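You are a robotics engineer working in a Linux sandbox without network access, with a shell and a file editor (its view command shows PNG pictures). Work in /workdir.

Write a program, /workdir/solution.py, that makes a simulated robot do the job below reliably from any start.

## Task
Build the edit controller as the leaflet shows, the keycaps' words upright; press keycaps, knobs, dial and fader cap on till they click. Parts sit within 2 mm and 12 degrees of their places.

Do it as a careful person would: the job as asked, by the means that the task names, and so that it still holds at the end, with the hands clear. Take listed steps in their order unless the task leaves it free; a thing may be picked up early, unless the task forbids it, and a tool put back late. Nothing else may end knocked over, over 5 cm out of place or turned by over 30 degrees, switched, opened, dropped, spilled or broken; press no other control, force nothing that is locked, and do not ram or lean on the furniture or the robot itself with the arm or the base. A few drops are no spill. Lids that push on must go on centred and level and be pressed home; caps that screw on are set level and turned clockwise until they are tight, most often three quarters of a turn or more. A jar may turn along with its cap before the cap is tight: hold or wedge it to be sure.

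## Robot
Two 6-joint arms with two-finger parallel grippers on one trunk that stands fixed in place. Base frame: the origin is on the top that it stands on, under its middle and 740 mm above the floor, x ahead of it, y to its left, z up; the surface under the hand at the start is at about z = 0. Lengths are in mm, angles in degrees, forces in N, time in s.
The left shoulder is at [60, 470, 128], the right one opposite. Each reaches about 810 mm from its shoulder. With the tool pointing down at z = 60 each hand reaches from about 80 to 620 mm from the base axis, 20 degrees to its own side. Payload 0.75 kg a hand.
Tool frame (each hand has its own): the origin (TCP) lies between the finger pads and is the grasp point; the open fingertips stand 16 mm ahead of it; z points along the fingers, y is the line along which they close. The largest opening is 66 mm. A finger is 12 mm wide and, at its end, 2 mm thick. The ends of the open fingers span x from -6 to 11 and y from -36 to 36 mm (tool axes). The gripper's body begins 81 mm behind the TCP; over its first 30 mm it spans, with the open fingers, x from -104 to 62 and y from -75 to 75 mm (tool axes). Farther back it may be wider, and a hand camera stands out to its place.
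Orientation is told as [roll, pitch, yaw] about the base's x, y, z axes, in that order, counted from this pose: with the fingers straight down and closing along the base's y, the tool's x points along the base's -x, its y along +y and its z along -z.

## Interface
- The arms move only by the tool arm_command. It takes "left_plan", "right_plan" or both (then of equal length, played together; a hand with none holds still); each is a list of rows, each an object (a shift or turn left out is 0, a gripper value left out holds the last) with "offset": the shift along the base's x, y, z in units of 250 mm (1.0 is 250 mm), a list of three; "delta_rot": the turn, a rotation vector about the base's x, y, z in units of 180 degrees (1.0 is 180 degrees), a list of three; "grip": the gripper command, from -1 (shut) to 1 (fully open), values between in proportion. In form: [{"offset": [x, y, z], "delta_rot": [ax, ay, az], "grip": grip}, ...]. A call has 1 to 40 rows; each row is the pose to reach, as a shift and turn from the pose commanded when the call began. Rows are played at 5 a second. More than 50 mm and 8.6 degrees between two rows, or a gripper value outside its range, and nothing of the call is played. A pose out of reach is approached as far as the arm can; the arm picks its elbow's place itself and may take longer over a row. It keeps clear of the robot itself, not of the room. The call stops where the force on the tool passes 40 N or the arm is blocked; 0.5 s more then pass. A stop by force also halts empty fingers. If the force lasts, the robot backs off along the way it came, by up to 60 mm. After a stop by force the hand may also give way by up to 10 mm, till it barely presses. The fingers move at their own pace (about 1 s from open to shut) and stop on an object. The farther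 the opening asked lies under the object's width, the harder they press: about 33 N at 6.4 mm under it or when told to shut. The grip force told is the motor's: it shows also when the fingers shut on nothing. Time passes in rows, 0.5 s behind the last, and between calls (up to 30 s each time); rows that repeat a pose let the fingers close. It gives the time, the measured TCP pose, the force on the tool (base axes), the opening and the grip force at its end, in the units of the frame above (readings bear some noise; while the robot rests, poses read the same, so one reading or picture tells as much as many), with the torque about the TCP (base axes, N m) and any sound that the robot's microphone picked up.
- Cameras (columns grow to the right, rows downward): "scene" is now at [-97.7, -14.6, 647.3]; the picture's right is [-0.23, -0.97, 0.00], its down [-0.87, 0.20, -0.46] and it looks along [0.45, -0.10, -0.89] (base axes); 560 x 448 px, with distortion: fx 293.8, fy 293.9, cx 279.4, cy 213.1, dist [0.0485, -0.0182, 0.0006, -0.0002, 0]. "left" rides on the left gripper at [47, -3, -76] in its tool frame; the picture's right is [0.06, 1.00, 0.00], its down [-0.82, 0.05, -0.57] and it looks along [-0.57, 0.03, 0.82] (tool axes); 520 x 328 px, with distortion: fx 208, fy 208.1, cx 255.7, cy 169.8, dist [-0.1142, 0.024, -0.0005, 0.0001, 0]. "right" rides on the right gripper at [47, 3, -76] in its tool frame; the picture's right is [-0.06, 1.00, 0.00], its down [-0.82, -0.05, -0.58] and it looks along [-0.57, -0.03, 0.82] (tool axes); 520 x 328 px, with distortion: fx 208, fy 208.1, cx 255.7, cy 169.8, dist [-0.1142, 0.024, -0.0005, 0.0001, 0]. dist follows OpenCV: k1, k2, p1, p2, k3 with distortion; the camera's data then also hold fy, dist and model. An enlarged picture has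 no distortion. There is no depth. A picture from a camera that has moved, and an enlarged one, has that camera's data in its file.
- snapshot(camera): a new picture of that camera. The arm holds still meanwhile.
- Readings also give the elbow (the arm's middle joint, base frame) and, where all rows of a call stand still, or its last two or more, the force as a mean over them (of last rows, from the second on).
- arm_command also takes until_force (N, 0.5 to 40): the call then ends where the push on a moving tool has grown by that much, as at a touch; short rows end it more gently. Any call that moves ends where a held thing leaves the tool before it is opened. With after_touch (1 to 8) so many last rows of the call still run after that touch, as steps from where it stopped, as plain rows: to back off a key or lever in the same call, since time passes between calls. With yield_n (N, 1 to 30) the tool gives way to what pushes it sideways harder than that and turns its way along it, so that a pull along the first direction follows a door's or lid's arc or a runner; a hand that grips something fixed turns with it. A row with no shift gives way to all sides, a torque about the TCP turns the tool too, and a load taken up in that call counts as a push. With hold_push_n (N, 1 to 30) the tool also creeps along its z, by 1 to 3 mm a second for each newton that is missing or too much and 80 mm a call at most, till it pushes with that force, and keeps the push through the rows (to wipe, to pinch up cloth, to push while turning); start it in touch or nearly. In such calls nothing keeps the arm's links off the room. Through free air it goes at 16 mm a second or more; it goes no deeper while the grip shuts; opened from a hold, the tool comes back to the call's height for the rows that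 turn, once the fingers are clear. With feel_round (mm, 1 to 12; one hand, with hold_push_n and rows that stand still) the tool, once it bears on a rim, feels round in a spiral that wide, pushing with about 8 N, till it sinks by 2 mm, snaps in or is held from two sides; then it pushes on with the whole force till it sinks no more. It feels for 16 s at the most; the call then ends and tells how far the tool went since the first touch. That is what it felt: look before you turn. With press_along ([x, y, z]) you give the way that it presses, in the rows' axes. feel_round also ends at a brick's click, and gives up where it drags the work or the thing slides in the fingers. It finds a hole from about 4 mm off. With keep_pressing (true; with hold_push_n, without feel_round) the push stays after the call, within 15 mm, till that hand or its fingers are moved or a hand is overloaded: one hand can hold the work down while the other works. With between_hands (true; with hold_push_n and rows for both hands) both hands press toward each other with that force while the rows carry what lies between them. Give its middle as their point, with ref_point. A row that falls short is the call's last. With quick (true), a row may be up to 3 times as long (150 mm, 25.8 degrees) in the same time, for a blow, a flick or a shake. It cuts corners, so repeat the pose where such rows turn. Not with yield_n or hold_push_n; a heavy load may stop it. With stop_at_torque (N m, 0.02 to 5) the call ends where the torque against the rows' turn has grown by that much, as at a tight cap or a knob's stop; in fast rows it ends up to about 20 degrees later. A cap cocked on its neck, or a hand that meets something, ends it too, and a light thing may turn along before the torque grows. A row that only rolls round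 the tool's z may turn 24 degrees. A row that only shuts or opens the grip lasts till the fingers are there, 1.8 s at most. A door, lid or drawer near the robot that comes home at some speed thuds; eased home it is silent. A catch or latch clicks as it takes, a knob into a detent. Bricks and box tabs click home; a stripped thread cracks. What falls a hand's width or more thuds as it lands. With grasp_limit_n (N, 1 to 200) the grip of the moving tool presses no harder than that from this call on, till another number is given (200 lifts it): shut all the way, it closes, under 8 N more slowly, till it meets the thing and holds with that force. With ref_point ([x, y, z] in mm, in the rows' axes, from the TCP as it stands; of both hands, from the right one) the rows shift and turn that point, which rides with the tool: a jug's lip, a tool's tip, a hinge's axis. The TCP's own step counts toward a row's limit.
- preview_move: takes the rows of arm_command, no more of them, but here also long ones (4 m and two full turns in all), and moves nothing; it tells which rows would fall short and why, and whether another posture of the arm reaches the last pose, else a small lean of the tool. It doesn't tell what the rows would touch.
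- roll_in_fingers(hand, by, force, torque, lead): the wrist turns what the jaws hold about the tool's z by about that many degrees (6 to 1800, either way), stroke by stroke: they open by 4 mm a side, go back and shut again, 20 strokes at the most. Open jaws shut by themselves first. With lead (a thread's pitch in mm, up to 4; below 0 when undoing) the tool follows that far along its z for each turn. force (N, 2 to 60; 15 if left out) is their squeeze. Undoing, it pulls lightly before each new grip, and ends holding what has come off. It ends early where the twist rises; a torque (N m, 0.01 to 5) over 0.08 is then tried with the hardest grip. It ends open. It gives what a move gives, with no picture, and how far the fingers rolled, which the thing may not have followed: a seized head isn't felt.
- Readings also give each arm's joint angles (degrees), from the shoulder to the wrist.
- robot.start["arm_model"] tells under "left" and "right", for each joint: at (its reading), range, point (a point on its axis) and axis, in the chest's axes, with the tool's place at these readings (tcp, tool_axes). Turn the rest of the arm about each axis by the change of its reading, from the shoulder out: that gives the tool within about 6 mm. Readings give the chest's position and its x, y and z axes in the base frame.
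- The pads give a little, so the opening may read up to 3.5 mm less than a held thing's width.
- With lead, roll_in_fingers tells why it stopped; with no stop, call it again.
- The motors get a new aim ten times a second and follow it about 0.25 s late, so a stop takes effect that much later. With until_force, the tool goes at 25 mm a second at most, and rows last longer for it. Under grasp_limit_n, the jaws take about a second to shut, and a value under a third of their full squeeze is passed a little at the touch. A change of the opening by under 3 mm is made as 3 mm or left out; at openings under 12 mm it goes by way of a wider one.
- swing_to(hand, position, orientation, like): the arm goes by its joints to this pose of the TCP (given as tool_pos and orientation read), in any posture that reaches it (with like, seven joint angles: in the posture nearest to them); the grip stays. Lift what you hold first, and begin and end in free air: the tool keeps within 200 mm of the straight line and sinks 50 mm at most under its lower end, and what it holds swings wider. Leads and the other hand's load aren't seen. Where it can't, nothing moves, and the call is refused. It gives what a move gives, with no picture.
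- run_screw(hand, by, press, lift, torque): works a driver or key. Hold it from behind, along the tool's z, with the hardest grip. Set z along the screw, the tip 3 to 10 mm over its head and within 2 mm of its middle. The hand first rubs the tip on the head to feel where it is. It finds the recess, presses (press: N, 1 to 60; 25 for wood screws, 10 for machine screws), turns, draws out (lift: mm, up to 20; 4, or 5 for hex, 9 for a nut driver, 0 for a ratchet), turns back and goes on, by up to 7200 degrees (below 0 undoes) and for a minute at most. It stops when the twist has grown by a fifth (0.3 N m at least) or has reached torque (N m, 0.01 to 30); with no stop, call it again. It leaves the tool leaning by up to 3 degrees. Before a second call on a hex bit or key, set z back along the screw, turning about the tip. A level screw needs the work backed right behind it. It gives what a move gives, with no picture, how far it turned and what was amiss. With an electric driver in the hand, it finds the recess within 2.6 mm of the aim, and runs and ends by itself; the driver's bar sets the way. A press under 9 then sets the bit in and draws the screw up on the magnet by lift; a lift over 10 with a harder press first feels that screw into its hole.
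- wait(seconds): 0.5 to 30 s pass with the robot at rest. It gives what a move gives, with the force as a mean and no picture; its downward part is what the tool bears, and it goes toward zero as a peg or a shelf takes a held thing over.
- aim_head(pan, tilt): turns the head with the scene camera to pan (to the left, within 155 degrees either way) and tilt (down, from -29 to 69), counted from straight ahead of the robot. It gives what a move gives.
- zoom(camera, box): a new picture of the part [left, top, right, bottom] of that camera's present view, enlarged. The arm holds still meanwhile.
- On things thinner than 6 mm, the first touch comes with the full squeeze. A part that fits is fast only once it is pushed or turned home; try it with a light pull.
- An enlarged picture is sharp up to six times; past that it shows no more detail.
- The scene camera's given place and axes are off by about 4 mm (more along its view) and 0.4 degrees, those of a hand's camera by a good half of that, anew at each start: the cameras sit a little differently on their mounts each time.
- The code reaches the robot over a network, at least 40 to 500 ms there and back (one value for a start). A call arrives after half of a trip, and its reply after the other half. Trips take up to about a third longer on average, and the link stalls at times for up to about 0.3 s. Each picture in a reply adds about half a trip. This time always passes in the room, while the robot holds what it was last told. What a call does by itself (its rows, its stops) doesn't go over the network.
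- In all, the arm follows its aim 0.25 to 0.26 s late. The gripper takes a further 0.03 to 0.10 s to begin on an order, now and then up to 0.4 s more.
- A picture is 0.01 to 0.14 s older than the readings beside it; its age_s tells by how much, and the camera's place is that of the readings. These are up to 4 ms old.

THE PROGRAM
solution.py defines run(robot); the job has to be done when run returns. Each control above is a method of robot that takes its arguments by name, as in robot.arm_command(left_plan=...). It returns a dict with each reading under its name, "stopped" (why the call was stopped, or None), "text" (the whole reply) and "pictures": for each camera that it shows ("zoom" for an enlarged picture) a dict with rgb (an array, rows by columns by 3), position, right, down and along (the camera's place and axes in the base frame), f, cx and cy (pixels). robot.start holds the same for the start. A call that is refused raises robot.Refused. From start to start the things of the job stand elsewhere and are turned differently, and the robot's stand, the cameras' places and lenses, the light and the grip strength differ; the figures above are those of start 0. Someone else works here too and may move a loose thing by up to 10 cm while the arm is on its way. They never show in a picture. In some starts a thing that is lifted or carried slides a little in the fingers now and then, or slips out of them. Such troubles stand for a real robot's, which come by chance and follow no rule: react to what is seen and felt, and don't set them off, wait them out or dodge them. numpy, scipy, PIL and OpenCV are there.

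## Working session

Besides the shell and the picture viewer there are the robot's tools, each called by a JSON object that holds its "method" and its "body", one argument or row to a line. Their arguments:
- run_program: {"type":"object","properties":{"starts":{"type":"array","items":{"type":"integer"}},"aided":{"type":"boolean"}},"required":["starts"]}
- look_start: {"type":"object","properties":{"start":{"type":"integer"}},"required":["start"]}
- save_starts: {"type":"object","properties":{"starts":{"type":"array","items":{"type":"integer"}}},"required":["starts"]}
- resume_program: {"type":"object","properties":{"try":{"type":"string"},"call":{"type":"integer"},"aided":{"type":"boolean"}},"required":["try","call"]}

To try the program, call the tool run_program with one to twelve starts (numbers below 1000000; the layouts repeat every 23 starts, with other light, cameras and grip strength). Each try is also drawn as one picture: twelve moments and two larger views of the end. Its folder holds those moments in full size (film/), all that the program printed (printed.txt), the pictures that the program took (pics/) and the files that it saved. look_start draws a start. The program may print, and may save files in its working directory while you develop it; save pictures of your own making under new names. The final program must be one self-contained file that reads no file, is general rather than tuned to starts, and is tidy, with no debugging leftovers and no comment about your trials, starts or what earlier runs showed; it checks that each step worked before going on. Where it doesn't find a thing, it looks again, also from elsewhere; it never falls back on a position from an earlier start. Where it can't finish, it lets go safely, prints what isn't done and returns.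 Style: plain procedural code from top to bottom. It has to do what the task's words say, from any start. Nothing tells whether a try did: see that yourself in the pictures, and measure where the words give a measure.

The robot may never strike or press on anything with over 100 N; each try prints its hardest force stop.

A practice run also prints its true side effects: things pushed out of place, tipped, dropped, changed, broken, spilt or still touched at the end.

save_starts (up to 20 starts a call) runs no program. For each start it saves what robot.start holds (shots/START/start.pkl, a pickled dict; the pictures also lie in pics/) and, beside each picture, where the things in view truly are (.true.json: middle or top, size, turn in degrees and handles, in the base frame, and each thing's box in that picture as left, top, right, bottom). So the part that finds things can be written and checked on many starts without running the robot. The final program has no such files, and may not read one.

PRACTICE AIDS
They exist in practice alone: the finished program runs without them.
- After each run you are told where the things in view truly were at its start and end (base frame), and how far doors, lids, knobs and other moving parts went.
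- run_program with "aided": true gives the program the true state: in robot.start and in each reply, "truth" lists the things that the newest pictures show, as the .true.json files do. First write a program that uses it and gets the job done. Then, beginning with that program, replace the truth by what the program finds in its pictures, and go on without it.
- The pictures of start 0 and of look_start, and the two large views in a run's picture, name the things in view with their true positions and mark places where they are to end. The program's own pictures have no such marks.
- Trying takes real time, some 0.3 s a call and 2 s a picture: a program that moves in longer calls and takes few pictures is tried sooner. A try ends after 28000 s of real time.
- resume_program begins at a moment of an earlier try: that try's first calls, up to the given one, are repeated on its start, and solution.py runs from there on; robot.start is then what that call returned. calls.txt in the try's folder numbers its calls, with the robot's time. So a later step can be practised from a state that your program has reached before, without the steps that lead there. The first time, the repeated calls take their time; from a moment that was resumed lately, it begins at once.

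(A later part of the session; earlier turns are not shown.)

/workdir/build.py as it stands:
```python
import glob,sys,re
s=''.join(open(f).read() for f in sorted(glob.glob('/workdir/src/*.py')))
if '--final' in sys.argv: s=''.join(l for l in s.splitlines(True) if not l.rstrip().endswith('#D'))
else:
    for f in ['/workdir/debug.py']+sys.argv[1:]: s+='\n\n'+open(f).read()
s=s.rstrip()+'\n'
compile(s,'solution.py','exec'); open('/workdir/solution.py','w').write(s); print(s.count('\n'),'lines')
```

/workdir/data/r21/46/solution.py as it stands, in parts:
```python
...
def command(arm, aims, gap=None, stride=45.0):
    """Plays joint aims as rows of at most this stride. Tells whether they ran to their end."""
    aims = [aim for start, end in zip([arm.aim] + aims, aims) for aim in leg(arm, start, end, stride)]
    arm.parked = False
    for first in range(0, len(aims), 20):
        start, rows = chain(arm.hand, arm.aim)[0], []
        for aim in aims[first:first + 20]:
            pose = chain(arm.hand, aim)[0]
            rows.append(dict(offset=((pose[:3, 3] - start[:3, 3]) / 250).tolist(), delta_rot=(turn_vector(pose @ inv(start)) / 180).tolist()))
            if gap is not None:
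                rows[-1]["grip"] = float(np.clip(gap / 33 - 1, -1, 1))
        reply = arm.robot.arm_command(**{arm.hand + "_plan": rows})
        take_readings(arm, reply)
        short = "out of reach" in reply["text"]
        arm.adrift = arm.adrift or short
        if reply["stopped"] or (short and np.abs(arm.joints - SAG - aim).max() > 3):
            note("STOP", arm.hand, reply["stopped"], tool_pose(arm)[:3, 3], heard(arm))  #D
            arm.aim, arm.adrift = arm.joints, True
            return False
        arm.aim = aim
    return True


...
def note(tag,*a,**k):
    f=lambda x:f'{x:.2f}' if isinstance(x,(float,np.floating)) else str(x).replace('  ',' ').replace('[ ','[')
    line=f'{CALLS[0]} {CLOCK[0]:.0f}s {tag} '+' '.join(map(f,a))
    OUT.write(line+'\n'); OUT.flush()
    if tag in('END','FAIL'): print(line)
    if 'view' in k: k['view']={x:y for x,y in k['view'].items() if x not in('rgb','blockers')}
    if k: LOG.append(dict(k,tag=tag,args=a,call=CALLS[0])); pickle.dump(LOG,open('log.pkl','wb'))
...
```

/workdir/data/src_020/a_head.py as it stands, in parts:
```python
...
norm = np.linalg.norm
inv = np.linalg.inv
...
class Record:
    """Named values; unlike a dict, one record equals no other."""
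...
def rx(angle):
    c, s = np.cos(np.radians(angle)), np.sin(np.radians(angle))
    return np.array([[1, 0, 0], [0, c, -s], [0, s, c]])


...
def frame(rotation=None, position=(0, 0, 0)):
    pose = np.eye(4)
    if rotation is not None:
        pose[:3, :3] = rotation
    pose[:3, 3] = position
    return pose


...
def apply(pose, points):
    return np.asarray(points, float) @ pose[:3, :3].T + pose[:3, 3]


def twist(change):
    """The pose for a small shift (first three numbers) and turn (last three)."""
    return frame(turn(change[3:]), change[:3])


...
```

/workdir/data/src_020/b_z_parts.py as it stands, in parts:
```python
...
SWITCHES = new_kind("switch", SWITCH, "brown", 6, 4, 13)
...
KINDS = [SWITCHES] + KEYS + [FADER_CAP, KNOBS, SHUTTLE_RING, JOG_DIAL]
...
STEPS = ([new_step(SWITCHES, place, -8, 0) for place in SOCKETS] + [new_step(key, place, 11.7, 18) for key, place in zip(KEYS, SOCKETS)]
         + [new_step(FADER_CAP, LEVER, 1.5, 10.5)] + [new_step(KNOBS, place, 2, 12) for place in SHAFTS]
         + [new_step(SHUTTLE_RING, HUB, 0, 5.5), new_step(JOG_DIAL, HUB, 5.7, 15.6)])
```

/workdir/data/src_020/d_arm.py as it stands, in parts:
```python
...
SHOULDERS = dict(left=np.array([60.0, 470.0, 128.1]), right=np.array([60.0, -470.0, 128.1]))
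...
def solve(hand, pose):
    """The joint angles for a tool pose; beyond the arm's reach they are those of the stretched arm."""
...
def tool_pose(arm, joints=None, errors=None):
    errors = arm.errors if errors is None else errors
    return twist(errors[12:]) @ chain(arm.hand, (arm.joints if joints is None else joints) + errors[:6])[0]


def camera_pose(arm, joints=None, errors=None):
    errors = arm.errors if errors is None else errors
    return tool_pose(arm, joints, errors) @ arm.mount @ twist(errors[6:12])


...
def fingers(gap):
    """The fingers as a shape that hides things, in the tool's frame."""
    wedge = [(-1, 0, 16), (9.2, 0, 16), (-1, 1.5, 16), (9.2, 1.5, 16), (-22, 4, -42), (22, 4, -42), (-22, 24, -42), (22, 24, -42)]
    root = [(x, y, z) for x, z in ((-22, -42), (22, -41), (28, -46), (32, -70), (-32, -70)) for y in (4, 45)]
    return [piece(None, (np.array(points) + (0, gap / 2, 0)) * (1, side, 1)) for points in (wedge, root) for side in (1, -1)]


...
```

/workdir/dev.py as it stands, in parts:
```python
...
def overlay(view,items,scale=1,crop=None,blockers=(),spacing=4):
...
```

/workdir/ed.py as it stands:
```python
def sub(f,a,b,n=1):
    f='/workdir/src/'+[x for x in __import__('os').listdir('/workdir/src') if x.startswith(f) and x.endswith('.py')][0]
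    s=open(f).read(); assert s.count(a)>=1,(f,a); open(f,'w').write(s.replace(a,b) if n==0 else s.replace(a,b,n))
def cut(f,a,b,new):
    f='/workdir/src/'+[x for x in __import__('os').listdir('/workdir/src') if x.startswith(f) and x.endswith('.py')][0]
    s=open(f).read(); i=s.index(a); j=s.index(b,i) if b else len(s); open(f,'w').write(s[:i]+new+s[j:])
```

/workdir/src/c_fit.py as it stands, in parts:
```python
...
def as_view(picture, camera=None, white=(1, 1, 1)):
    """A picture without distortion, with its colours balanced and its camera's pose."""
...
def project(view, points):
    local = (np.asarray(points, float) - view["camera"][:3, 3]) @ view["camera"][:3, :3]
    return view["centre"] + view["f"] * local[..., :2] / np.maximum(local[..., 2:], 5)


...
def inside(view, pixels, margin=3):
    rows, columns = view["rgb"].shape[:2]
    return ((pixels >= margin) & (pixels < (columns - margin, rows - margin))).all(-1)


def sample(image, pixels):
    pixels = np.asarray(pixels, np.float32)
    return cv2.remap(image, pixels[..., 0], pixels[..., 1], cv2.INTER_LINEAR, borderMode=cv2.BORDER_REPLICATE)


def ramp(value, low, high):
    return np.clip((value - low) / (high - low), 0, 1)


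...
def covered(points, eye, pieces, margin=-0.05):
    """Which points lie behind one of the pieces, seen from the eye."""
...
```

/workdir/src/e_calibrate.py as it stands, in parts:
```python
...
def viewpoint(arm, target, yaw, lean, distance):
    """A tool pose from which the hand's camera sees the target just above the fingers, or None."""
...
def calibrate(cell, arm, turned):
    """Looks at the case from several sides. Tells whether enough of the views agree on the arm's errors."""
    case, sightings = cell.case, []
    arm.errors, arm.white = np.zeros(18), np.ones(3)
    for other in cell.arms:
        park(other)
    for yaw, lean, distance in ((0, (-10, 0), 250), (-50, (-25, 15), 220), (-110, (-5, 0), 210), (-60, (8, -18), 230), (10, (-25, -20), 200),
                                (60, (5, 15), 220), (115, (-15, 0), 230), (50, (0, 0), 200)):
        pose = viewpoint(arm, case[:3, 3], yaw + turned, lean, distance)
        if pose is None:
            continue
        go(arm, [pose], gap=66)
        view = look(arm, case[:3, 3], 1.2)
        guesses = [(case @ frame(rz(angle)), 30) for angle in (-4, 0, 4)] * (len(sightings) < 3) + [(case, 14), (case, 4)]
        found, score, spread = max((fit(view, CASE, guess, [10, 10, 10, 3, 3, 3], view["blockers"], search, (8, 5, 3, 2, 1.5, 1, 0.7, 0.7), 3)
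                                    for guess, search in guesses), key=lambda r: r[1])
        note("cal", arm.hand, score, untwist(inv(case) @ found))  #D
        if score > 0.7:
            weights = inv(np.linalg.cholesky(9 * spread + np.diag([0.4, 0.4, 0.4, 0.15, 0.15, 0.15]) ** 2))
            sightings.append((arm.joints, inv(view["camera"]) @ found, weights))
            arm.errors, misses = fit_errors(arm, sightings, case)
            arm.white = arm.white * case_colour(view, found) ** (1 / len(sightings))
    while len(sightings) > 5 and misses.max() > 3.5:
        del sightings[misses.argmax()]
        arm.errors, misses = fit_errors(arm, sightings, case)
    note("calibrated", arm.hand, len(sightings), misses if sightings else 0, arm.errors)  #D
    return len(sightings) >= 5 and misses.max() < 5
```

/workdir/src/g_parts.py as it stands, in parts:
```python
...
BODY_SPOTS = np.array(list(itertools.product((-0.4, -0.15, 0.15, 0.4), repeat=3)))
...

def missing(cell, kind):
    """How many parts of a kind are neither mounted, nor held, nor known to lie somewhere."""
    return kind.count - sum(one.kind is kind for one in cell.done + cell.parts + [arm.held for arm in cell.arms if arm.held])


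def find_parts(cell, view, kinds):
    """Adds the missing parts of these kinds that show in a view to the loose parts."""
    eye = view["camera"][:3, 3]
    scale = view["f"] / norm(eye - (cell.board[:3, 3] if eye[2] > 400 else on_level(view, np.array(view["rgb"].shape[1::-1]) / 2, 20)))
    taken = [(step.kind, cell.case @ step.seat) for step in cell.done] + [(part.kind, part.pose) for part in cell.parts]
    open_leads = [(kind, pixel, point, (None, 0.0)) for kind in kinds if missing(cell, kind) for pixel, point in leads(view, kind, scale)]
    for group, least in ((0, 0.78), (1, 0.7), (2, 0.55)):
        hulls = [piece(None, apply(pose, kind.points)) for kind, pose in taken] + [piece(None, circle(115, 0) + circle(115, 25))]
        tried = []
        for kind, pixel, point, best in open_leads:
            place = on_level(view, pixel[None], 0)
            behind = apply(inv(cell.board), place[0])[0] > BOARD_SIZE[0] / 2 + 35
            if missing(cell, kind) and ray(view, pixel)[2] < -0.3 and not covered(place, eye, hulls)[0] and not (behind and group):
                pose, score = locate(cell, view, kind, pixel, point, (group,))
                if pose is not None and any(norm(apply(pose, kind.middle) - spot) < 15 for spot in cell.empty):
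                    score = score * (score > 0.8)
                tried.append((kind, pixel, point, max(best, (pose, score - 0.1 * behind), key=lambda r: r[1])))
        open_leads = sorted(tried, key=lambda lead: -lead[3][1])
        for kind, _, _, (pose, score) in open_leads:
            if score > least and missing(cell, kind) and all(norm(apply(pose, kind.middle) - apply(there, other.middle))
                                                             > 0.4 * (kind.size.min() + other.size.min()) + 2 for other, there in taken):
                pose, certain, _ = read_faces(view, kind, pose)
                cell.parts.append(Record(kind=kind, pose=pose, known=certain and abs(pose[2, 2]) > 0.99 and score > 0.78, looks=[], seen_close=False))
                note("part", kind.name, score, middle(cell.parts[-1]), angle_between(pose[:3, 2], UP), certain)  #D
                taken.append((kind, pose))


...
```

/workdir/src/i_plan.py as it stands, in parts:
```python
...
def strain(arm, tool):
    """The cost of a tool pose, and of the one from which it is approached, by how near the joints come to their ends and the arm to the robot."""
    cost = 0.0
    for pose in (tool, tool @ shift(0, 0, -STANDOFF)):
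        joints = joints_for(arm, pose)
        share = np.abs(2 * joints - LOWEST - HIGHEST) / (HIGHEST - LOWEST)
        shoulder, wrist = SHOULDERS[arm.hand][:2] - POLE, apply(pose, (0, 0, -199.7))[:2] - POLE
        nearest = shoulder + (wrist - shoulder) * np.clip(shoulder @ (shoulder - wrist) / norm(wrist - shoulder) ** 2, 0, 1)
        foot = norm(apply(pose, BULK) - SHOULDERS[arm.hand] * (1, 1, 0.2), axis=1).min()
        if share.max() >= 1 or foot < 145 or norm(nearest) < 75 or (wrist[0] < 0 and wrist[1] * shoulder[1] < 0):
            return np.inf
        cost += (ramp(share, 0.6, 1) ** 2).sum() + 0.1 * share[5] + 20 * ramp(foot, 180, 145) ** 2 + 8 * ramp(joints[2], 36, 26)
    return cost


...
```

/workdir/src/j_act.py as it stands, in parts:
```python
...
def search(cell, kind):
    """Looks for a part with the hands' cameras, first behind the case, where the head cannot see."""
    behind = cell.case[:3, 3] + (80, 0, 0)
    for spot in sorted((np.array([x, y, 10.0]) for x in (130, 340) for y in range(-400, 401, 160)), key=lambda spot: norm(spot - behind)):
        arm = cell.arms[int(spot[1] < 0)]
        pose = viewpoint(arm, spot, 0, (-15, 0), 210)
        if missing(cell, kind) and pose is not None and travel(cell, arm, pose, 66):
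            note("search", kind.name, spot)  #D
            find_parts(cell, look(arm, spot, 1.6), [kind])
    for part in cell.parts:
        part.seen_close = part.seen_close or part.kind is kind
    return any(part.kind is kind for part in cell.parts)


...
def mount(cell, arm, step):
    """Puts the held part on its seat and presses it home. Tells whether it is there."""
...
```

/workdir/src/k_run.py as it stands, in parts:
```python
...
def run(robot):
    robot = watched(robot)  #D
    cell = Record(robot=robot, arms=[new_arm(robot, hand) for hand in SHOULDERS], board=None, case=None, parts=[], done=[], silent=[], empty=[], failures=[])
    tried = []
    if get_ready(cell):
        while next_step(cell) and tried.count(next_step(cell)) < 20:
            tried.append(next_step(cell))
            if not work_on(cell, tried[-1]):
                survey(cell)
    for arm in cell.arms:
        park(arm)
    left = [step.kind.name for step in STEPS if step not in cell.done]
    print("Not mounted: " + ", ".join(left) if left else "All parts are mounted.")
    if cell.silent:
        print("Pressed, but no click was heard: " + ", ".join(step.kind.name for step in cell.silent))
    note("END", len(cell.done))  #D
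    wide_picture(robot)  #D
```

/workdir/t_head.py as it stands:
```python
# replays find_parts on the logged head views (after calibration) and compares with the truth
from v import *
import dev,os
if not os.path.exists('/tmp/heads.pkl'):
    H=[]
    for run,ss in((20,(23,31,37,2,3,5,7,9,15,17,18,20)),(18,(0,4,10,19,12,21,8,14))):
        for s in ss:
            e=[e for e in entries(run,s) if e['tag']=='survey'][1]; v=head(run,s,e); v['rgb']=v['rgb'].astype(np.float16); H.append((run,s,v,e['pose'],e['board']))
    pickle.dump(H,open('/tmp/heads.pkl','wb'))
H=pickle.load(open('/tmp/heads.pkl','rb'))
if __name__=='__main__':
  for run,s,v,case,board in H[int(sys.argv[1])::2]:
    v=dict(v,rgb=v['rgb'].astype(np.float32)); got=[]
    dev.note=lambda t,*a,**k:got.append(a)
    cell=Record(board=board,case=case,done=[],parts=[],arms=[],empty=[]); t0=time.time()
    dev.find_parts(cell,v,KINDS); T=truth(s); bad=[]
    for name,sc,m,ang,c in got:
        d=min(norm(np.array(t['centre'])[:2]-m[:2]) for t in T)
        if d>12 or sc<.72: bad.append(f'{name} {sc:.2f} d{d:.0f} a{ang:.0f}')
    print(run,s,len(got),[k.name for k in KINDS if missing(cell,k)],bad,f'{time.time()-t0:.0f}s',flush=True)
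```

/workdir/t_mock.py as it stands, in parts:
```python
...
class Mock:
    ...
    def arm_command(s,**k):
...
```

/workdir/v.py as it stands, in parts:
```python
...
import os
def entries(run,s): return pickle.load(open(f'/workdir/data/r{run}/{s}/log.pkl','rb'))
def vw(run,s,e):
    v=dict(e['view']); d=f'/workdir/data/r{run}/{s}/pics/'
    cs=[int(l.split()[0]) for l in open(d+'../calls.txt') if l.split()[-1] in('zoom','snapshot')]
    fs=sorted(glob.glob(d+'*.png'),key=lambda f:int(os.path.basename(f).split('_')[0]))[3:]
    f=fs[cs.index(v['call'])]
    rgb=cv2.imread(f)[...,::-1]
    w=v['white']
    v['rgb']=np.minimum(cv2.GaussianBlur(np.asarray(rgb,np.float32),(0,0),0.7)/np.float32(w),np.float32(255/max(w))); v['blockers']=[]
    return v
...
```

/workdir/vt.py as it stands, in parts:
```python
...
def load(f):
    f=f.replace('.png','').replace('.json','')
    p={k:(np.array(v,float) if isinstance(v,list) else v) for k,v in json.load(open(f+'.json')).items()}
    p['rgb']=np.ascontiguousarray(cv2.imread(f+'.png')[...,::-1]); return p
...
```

```bash
cd /workdir; sed -i 's/8 \* ramp(joints\[2\], 36, 26)/14 * ramp(joints[2], 40, 26)/' src/i_plan.py; cat > t_search.py <<'EOF'
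from v import *
import dev,re
run,s=21,52; d=f'data/r{run}/{s}/'; L=open(d+'log.txt').read()
E=entries(run,s); sv=[e for e in E if e['tag']=='survey'][1]
cs=[int(l.split()[0]) for l in open(d+'calls.txt') if l.split()[-1] in('zoom','snapshot')]
fs=sorted(glob.glob(d+'pics/*.png'),key=lambda f:int(os.path.basename(f).split('_')[0]))
start={h:json.load(open(d+f'pics/000_{h}.json')) for h in SHOULDERS}
arms={}
for h in SHOULDERS:
    side=1 if h=='left' else -1
    axes=Rotation.from_matrix(np.array([[0.06*side,1,0],[-0.82,0.05*side,-0.572],[-0.572,0.033*side,0.82]]).T).as_matrix()
    err=np.array(re.search(r'calibrated '+h+r' \d+ \[.*?\] \[(.*?)\]',L,re.S).group(1).split(),float)
    arms[h]=Record(hand=h,mount=frame(axes@rx(-.27),(47.2,-3*side,-76.3)),errors=err,held=None,white=next(e['view']['white'] for e in E if e['tag']=='see' and (e['guess'][1,3]>0)==(h=='left')))
ims=[]
for c,x,y in re.findall(r'(\d+) \d+s search MARK keycap \[([-\d.]+) +([-\d.]+)',L)[:11]:
    f=fs[3:][cs.index(int(c)+1)]; p=json.load(open(f[:-3]+'json')); p['rgb']=cv2.imread(f)[...,::-1]
    arm=arms['left' if float(y)>=0 else 'right']; v=as_view(p,None,arm.white)
    arm.joints=solve(arm.hand,v['camera']@inv(arm.mount@twist([0,0,0,0,0,0]))); v.update(camera=camera_pose(arm),blockers=[(fingers(66),tool_pose(arm))])
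    cell=Record(board=sv['board'],case=sv['pose'],done=STEPS[:7],parts=[],arms=[],empty=[]); got=[]; dev.note=lambda t,*a,**k:got.append(a); t0=time.time()
    kinds=[Record(**dict(k.__dict__)) for k in ()] or KINDS
    dev.missing=lambda cell,k:k.count+(k is SWITCHES)-sum(o.kind is k for o in cell.done+cell.parts)
    dev.find_parts(cell,v,kinds)
    print(x,y,[f'{a[0][:4]} {a[1]:.2f} {a[2].round()} a{a[3]:.0f}' for a in got],f'{time.time()-t0:.0f}s',flush=True)
    ims.append(overlay(v,[(q.kind.shape,q.pose) for q in cell.parts]))
ims+=[ims[0]*0]*(-len(ims)%3)
cv2.imwrite('m.png',np.vstack([np.hstack(ims[i:i+3]) for i in range(0,len(ims),3)]))
EOF
timeout 570 python3 t_search.py
```

```text
340. -80. ['swit 0.63 [294. -35.  74.] a74', 'jog  0.59 [ 264. -117.   61.] a90'] 30s
340. 80. ['fade 0.90 [340. 116.  23.] a0', 'knob 0.82 [316. 156.  24.] a0', 'swit 0.69 [233. -35.  66.] a129'] 27s
340. -240. ['shut 0.90 [ 353. -253.   20.] a0', 'jog  0.86 [ 345. -344.   25.] a0', 'STOP 0.84 [ 276. -239.   23.] a129'] 26s
130. -80. ['STOP 0.70 [256. -75.  54.] a145', 'shut 0.57 [ 210. -174.   58.] a62'] 29s
130. 80. ['STOP 0.71 [270.  64.  55.] a180'] 23s
130. -240. ['MARK 1.08 [ 219. -237.   22.] a0', 'PLAY 1.06 [ 219. -297.   22.] a0', 'STOP 1.05 [ 277. -237.   22.] a0', 'swit 0.60 [ 339. -251.   28.] a0'] 28s
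340. 240. ['knob 0.92 [316. 155.  24.] a0', 'knob 0.90 [315. 194.  24.] a0', 'STOP 0.63 [408.  49.  13.] a63'] 16s
340. -400. ['shut 0.90 [ 353. -253.   20.] a1', 'jog  0.83 [ 344. -343.   25.] a0', 'OUT  0.75 [ 274. -360.   28.] a31', 'swit 0.61 [ 367. -236.   29.] a42'] 30s
130. 240. [] 35s
130. -400. ['PLAY 1.06 [ 218. -298.   22.] a0', 'BACK 1.05 [ 218. -358.   22.] a0', 'MARK 1.00 [ 219. -237.   22.] a0', 'OUT  0.97 [ 276. -358.   22.] a0', 'knob 0.75 [ 284. -228.   25.] a90', 'STOP 0.71 [ 277. -241.   27.] a90', 'shut 0.70 [  38. -397.   30.] a79', 'swit 0.69 [ 359. -329.   26.] a136'] 25s
340. 400. ['shut 0.73 [275. 326.  30.] a66'] 15s
```

View /workdir/m.png

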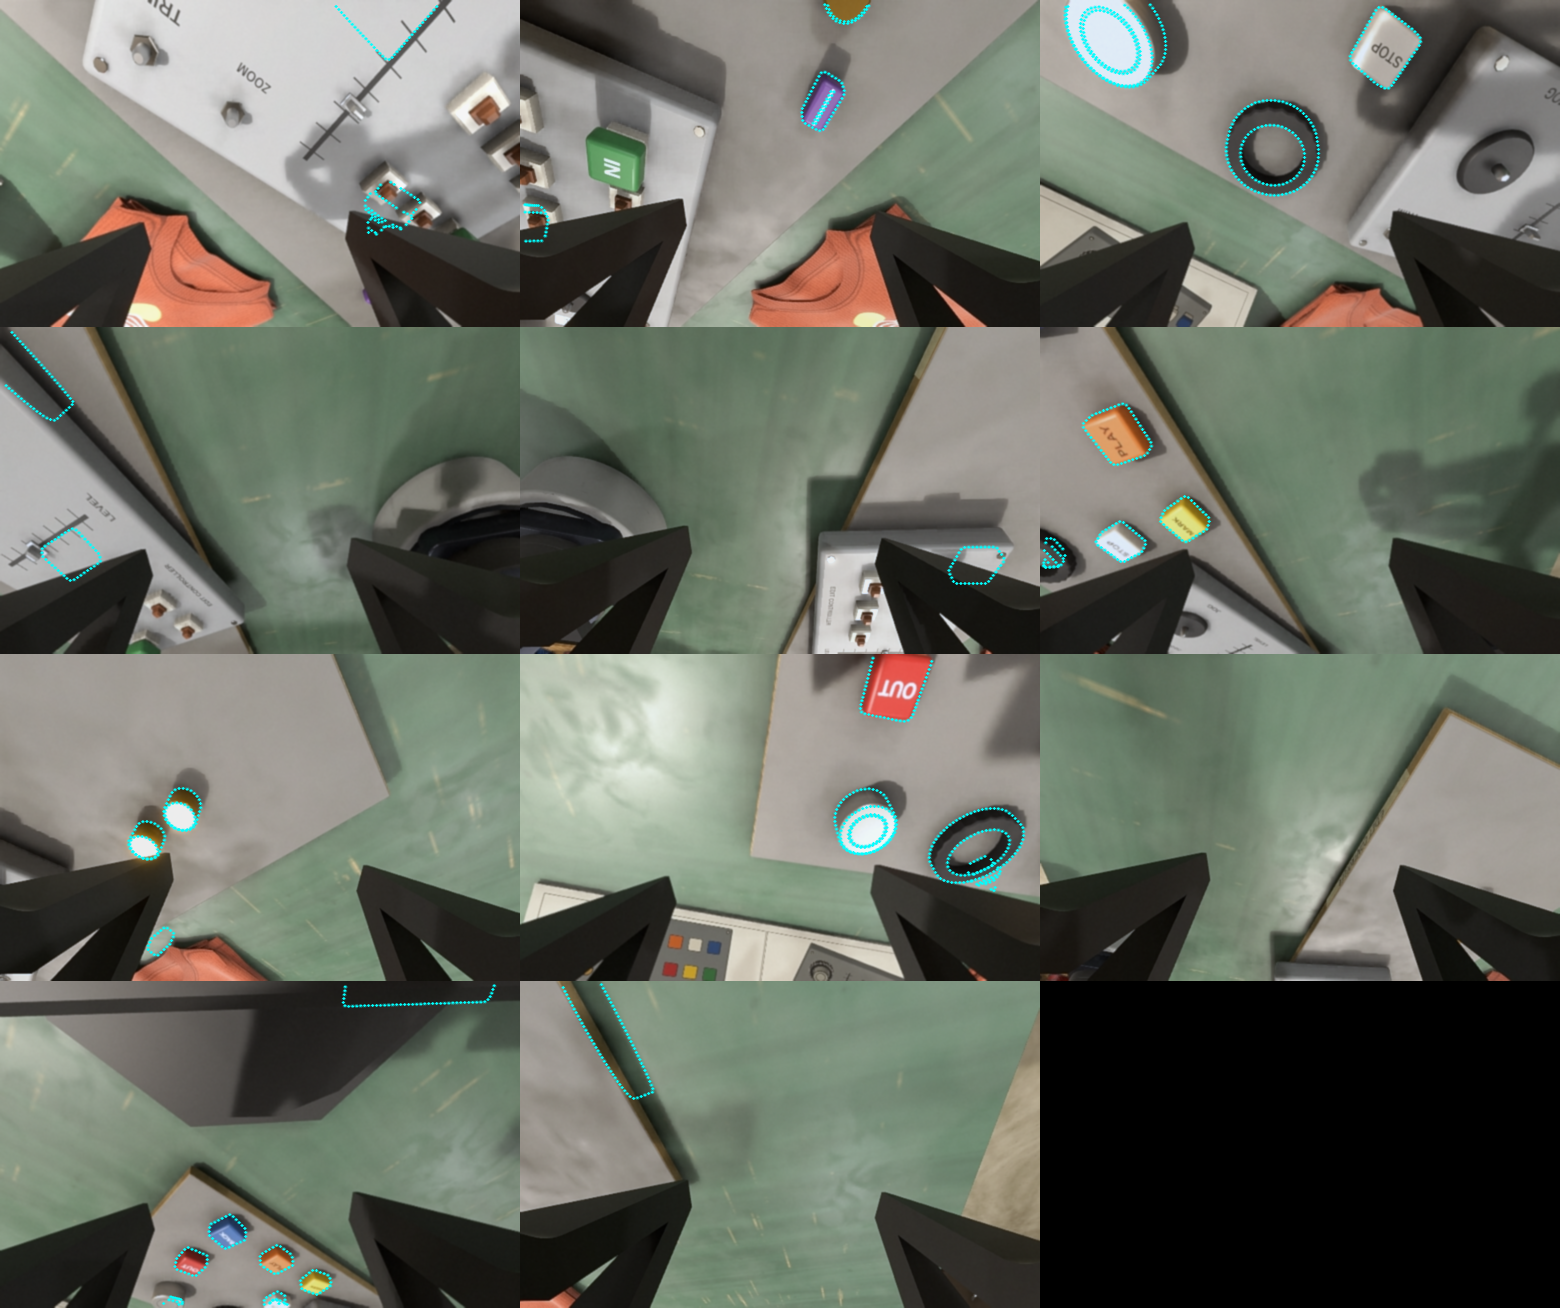

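```bash
cd /workdir; cat > e3.py <<'EOF'
from ed import *
sub('g_','''def missing(cell, kind):''','''def hidden_share(view, kind, pose):
    """How much of a part would be outside the picture or behind the fingers."""
    spots = apply(pose, kind.middle + BODY_SPOTS * kind.size)
    hidden = ~inside(view, project(view, spots))
    for shape, there in view["blockers"]:
        hidden |= covered(apply(inv(there), spots), apply(inv(there), view["camera"][:3, 3]), shape, 1.0)
    return hidden.mean()


def missing(cell, kind):''')
sub('g_','''                if pose is not None and any(norm(apply(pose, kind.middle) - spot) < 15 for spot in cell.empty):
                    score = score * (score > 0.8)
                tried.append((kind, pixel, point, max(best, (pose, score - 0.1 * behind), key=lambda r: r[1])))
''','''                if pose is not None:
                    score *= score > 0.8 or all(norm(apply(pose, kind.middle) - spot) > 15 for spot in cell.empty)
                    score -= 0.1 * behind + 0.3 * ramp(hidden_share(view, kind, pose), 0, 0.15)
                tried.append((kind, pixel, point, max(best, (pose, score), key=lambda r: r[1])))
''')
sub('j_','''    behind = cell.case[:3, 3] + (80, 0, 0)
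''','''    behind, cell.searches = cell.case[:3, 3] + (80, 0, 0), cell.searches + 1
''')
sub('j_','viewpoint(arm, spot, 0, (-15, 0), 210)','viewpoint(arm, spot, (-50, 0, 50)[cell.searches % 3], (-15, 0), 210)')
sub('k_','''board=None, case=None, parts=[], done=[], silent=[], empty=[], failures=[])''','''board=None, case=None, parts=[], done=[], silent=[], empty=[],
                  failures=[], searches=0)''')
EOF
python3 e3.py; timeout 570 python3 t_search.py
```

```text
340. -80. [] 21s
340. 80. ['fade 0.90 [340. 116.  23.] a0'] 19s
340. -240. ['shut 0.90 [ 353. -253.   20.] a0', 'STOP 0.84 [ 276. -239.   23.] a129', 'jog  0.56 [ 345. -344.   25.] a0'] 26s
130. -80. ['STOP 0.56 [187.   9.  54.] a22'] 21s
130. 80. ['STOP 0.55 [182.  41.  58.] a57'] 20s
130. -240. ['MARK 1.08 [ 219. -237.   22.] a0', 'PLAY 1.06 [ 219. -297.   22.] a0', 'STOP 0.99 [ 277. -237.   22.] a0'] 20s
340. 240. ['knob 0.90 [315. 194.  24.] a0', 'knob 0.73 [316. 155.  24.] a0'] 12s
340. -400. ['jog  0.83 [ 344. -343.   25.] a0', 'shut 0.60 [ 353. -253.   20.] a1', 'OUT  0.58 [ 277. -358.   22.] a0'] 23s
130. 240. [] 21s
130. -400. ['PLAY 1.06 [ 218. -298.   22.] a0', 'BACK 1.05 [ 218. -358.   22.] a0', 'MARK 1.00 [ 219. -237.   22.] a0', 'OUT  0.97 [ 276. -358.   22.] a0'] 21s
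340. 400. [] 12s
```

```bash
cd /workdir; sed -i 's/(18,(0,4,10,19,12,21,8,14)))/(18,(0,4,10,19,12,21,8,14)),(21,(46,47,48,52,57,59,62,68,53,65)))/' t_head.py; rm /tmp/heads.pkl; python3 -c "import t_head"; cat > t_aug.py <<'EOF'
from t_head import *
def found(v,case,board):
    got=[]; dev.note=lambda t,*a,**k:got.append(a)
    cell=Record(board=board,case=case,done=[],parts=[],arms=[],empty=[]); dev.find_parts(cell,v,KINDS); return got,cell
rng=np.random.default_rng(int(sys.argv[1]))
for run,s,v,case,board in H[int(sys.argv[1])::2]:
    v=dict(v,rgb=v['rgb'].astype(np.float32)); base,cell=found(v,case,board)
    line=f'{s}: '+str([k.name for k in KINDS if missing(cell,k)] or '')+' '.join(f'{a[0][:4]}{a[1]:.2f}' for a in base if a[1]<.7)
    top=v['rgb'].max()
    for name,rgb in (('hi',np.minimum(v['rgb']*1.3,top)),('lo',cv2.GaussianBlur(v['rgb']*.7,(0,0),1.)+rng.normal(0,1,v['rgb'].shape).astype(np.float32))):
        got,cell=found(dict(v,rgb=rgb.clip(0,255)),case,board)
        bad=[f'{a[0][:4]}{a[1]:.2f}?' for a in got if not any(b[0]==a[0] and norm(b[2]-a[2])<4 for b in base)]
        line+=f' | {name} '+str([k.name for k in KINDS if missing(cell,k)] or '')+' '.join(bad+[f'{a[0][:4]}{a[1]:.2f}' for a in got if a[1]<.62])
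    print(line,flush=True)
EOF
nohup python3 t_aug.py 0 > /tmp/a1.txt 2>&1 & nohup python3 t_aug.py 1 > /tmp/a2.txt 2>&1 & sleep 570; cat /tmp/a1.txt /tmp/a2.txt
```

```text
Still running in the background as job /tmp/bash_jobs.1000/4101b0645640 (pid 7374).
```

```bash
sleep 300; cat /tmp/a1.txt /tmp/a2.txt; pgrep -f t_aug
```

```text
23:  | hi ['STOP keycap', 'jog dial'] | lo ['knob']swit0.59
37:  | hi  | lo BACK0.72? swit0.61
3:  | hi ['jog dial'] | lo ['IN keycap', 'knob']
7: swit0.65 | hi jog 0.55? jog 0.55 | lo ['knob']IN k0.62
15: swit0.63 | hi  | lo ['IN keycap']swit0.59
18: swit0.68 | hi jog 0.67? swit0.59 | lo ['IN keycap', 'knob']swit0.62
0:  | hi jog 0.70? | lo ['knob']
31:  | hi jog 0.69? | lo ['IN keycap']
2: swit0.59 | hi swit0.59 | lo ['switch', 'knob']IN k0.60
5: swit0.69 swit0.67 | hi jog 0.63? | lo ['IN keycap', 'knob']MARK0.57? swit0.60 MARK0.57
9: swit0.63 | hi  | lo ['knob']swit0.62
17:  | hi PLAY0.63? jog 0.60? jog 0.60 | lo ['knob']IN k0.58
20:  | hi  | lo ['knob']IN k0.62
4: swit0.64 | hi  | lo ['knob']swit0.58
19: swit0.66 | hi  | lo ['knob']fade0.78? swit0.62
21:  | hi  | lo ['knob']
7382
7383
```

```bash
cd /workdir; pkill -f t_aug; cat > t_x.py <<'EOF'
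from t_head import *
import re
rows=[]
for run,s,v,case,board in H:
    v=dict(v,rgb=v['rgb'].astype(np.float32)); L=open(f'data/r{run}/{s}/log.txt').read()
    spots=project(v,apply(case,[(x,y,0) for x in range(-110,111,20) for y in (-55,0,50)])); lv=np.median(sample(v['rgb'],spots[None]))
    g=lambda n:[float(x) for x in re.findall(r'part '+n+r' ([\d.]+)',L)[:2 if n=='knob' else 1]]
    rows.append((lv,s,min(g('IN keycap') or [0]),min(g('knob') or [0]),min(g('jog dial') or [0]),min(g('STOP keycap') or [0]),min(g('shuttle ring') or [0]),min(g('MARK keycap') or [0]),min(g('PLAY keycap') or [0]),min(g('BACK keycap') or [0])))
for r in sorted(rows): print(round(r[0]),*r[1:])
EOF
python3 t_x.py
```

```text
149 37 1.0 0.84 0.89 1.05 0.86 1.08 1.08 1.08
150 8 0.9 0.89 0.88 1.09 0.85 1.09 1.06 1.02
150 2 0.94 0.87 0.89 1.07 0.85 1.04 1.09 0.99
151 20 0.97 0.88 0.91 1.04 0.86 1.06 1.09 1.07
157 53 0.99 0.88 0.88 1.09 0.84 1.09 1.05 1.09
157 15 0.95 0.89 0.89 1.09 0.86 1.06 1.09 0.78
161 46 0.95 0.86 0.9 1.06 0.85 1.09 0.93 0.98
162 14 0.99 0.87 0.89 1.04 0.85 1.09 1.08 1.09
164 21 1.07 0.87 0.91 1.09 0.85 1.05 1.09 1.04
169 12 0.93 0.86 0.88 1.09 0.84 1.09 1.09 1.08
172 62 1.01 0.8 0.89 1.09 0.84 1.05 1.06 1.09
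173 48 0.99 0.88 0.89 1.0 0.86 1.07 1.08 0.99
173 31 0.91 0.9 0.87 1.08 0.86 1.09 1.03 1.0
174 65 0.96 0.83 0.87 1.08 0.86 1.09 1.09 1.03
175 52 0.86 0.86 0.86 1.0 0.85 0 1.07 1.05
177 47 1.02 0.8 0.88 1.07 0.85 1.05 1.08 1.09
179 57 0.89 0.83 0.86 1.09 0.84 1.09 1.09 1.09
180 18 0.96 0.84 0.88 1.03 0.85 1.09 1.09 1.03
181 7 0.99 0.87 0.83 1.08 0.83 1.08 1.05 1.09
184 3 0.97 0.88 0.9 1.01 0.85 1.04 1.05 1.09
185 5 0.96 0.88 0.88 1.0 0.85 1.06 1.09 0.97
186 4 0.98 0.84 0.89 1.09 0.85 1.1 1.09 1.09
187 59 1.0 0.87 0.89 0.96 0.85 1.09 1.09 1.02
188 0 1.03 0.88 0.9 1.09 0.85 1.09 0.95 1.0
189 9 1.03 0.87 0.87 1.09 0.84 1.09 1.09 1.01
190 17 0.92 0.85 0.82 1.0 0.85 1.06 1.08 1.04
194 68 1.02 0.86 0.88 1.06 0.86 1.05 1.1 1.09
197 19 1.04 0.86 0.87 1.09 0.85 1.09 1.1 1.04
221 10 1.0 0.85 0.81 1.04 0.85 1.08 1.09 1.07
234 23 0 0 0 0 0 0 0 0
```

```bash
cd /workdir; cat > e3.py <<'EOF'
from ed import *
sub('d_','''        reply = arm.robot.arm_command(**{arm.hand + "_plan": rows})
''','''        try:
            reply = arm.robot.arm_command(**{arm.hand + "_plan": rows})
        except arm.robot.Refused:
            note("REFUSED rows")  #D
            arm.adrift = True
            return False
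''')
EOF
python3 e3.py; (timeout 550 python3 t_mock.py 0 8 > /tmp/a1.txt 2>&1 & timeout 550 python3 t_mock.py 8 16 > /tmp/a2.txt 2>&1; wait); cat /tmp/a1.txt /tmp/a2.txt | grep -v "All parts" | cut -c1-200; python3 build.py; cp solution.py data/solution_022.py
```

```text
0 0 0 7 {'MOVE': 26, 'END': 1}
1 3 0.03 6 {'MOVE': 23, 'END': 1}
2 7 0.08 6 {'MOVE': 32, 'MISSED': 3, 'DROPPED': 2, 'TROUBLE': 3, 'STOP': 1, 'SHORT': 1, 'search': 2, 'LOOK AT SEAT': 1, 'END': 1}
3 8 0 5 {'MOVE': 22, 'END': 1}
4 10 0.03 7 {'MOVE': 28, 'STOP': 1, 'SHORT': 1, 'END': 1}
5 14 0.08 5 {'MOVE': 23, 'STOP': 4, 'SHORT': 4, 'UNFIT': 2, 'TROUBLE': 3, 'DROPPED': 1, 'search': 1, 'MISSED': 2, 'END': 1}
6 15 0 6 {'MOVE': 26, 'END': 1}
7 16 0.03 5 {'MOVE': 23, 'STOP': 1, 'SHORT': 1, 'MISSED': 2, 'search': 1, 'END': 1}
8 18 0.08 7 {'MOVE': 30, 'STOP': 1, 'MISSED': 6, 'DROPPED': 1, 'END': 1}
9 21 0 4 {'MOVE': 19, 'END': 1}
10 0 0.03 7 {'MOVE': 27, 'STOP': 1, 'SHORT': 1, 'TROUBLE': 2, 'DROPPED': 1, 'END': 1}
11 3 0.08 10 {'MOVE': 39, 'MISSED': 6, 'DROPPED': 1, 'TROUBLE': 2, 'STOP': 2, 'PUT ASIDE': 1, 'SHORT': 1, 'search': 2, 'END': 1}
12 7 0 5 {'MOVE': 22, 'END': 1}
13 8 0.03 5 {'MOVE': 23, 'MISSED': 1, 'STOP': 1, 'END': 1}
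14 10 0.08 10 {'MOVE': 36, 'TROUBLE': 2, 'MISSED': 4, 'STOP': 2, 'DROPPED': 1, 'search': 1, 'END': 1}
15 14 0 4 {'MOVE': 19, 'END': 1}
1645 lines
```

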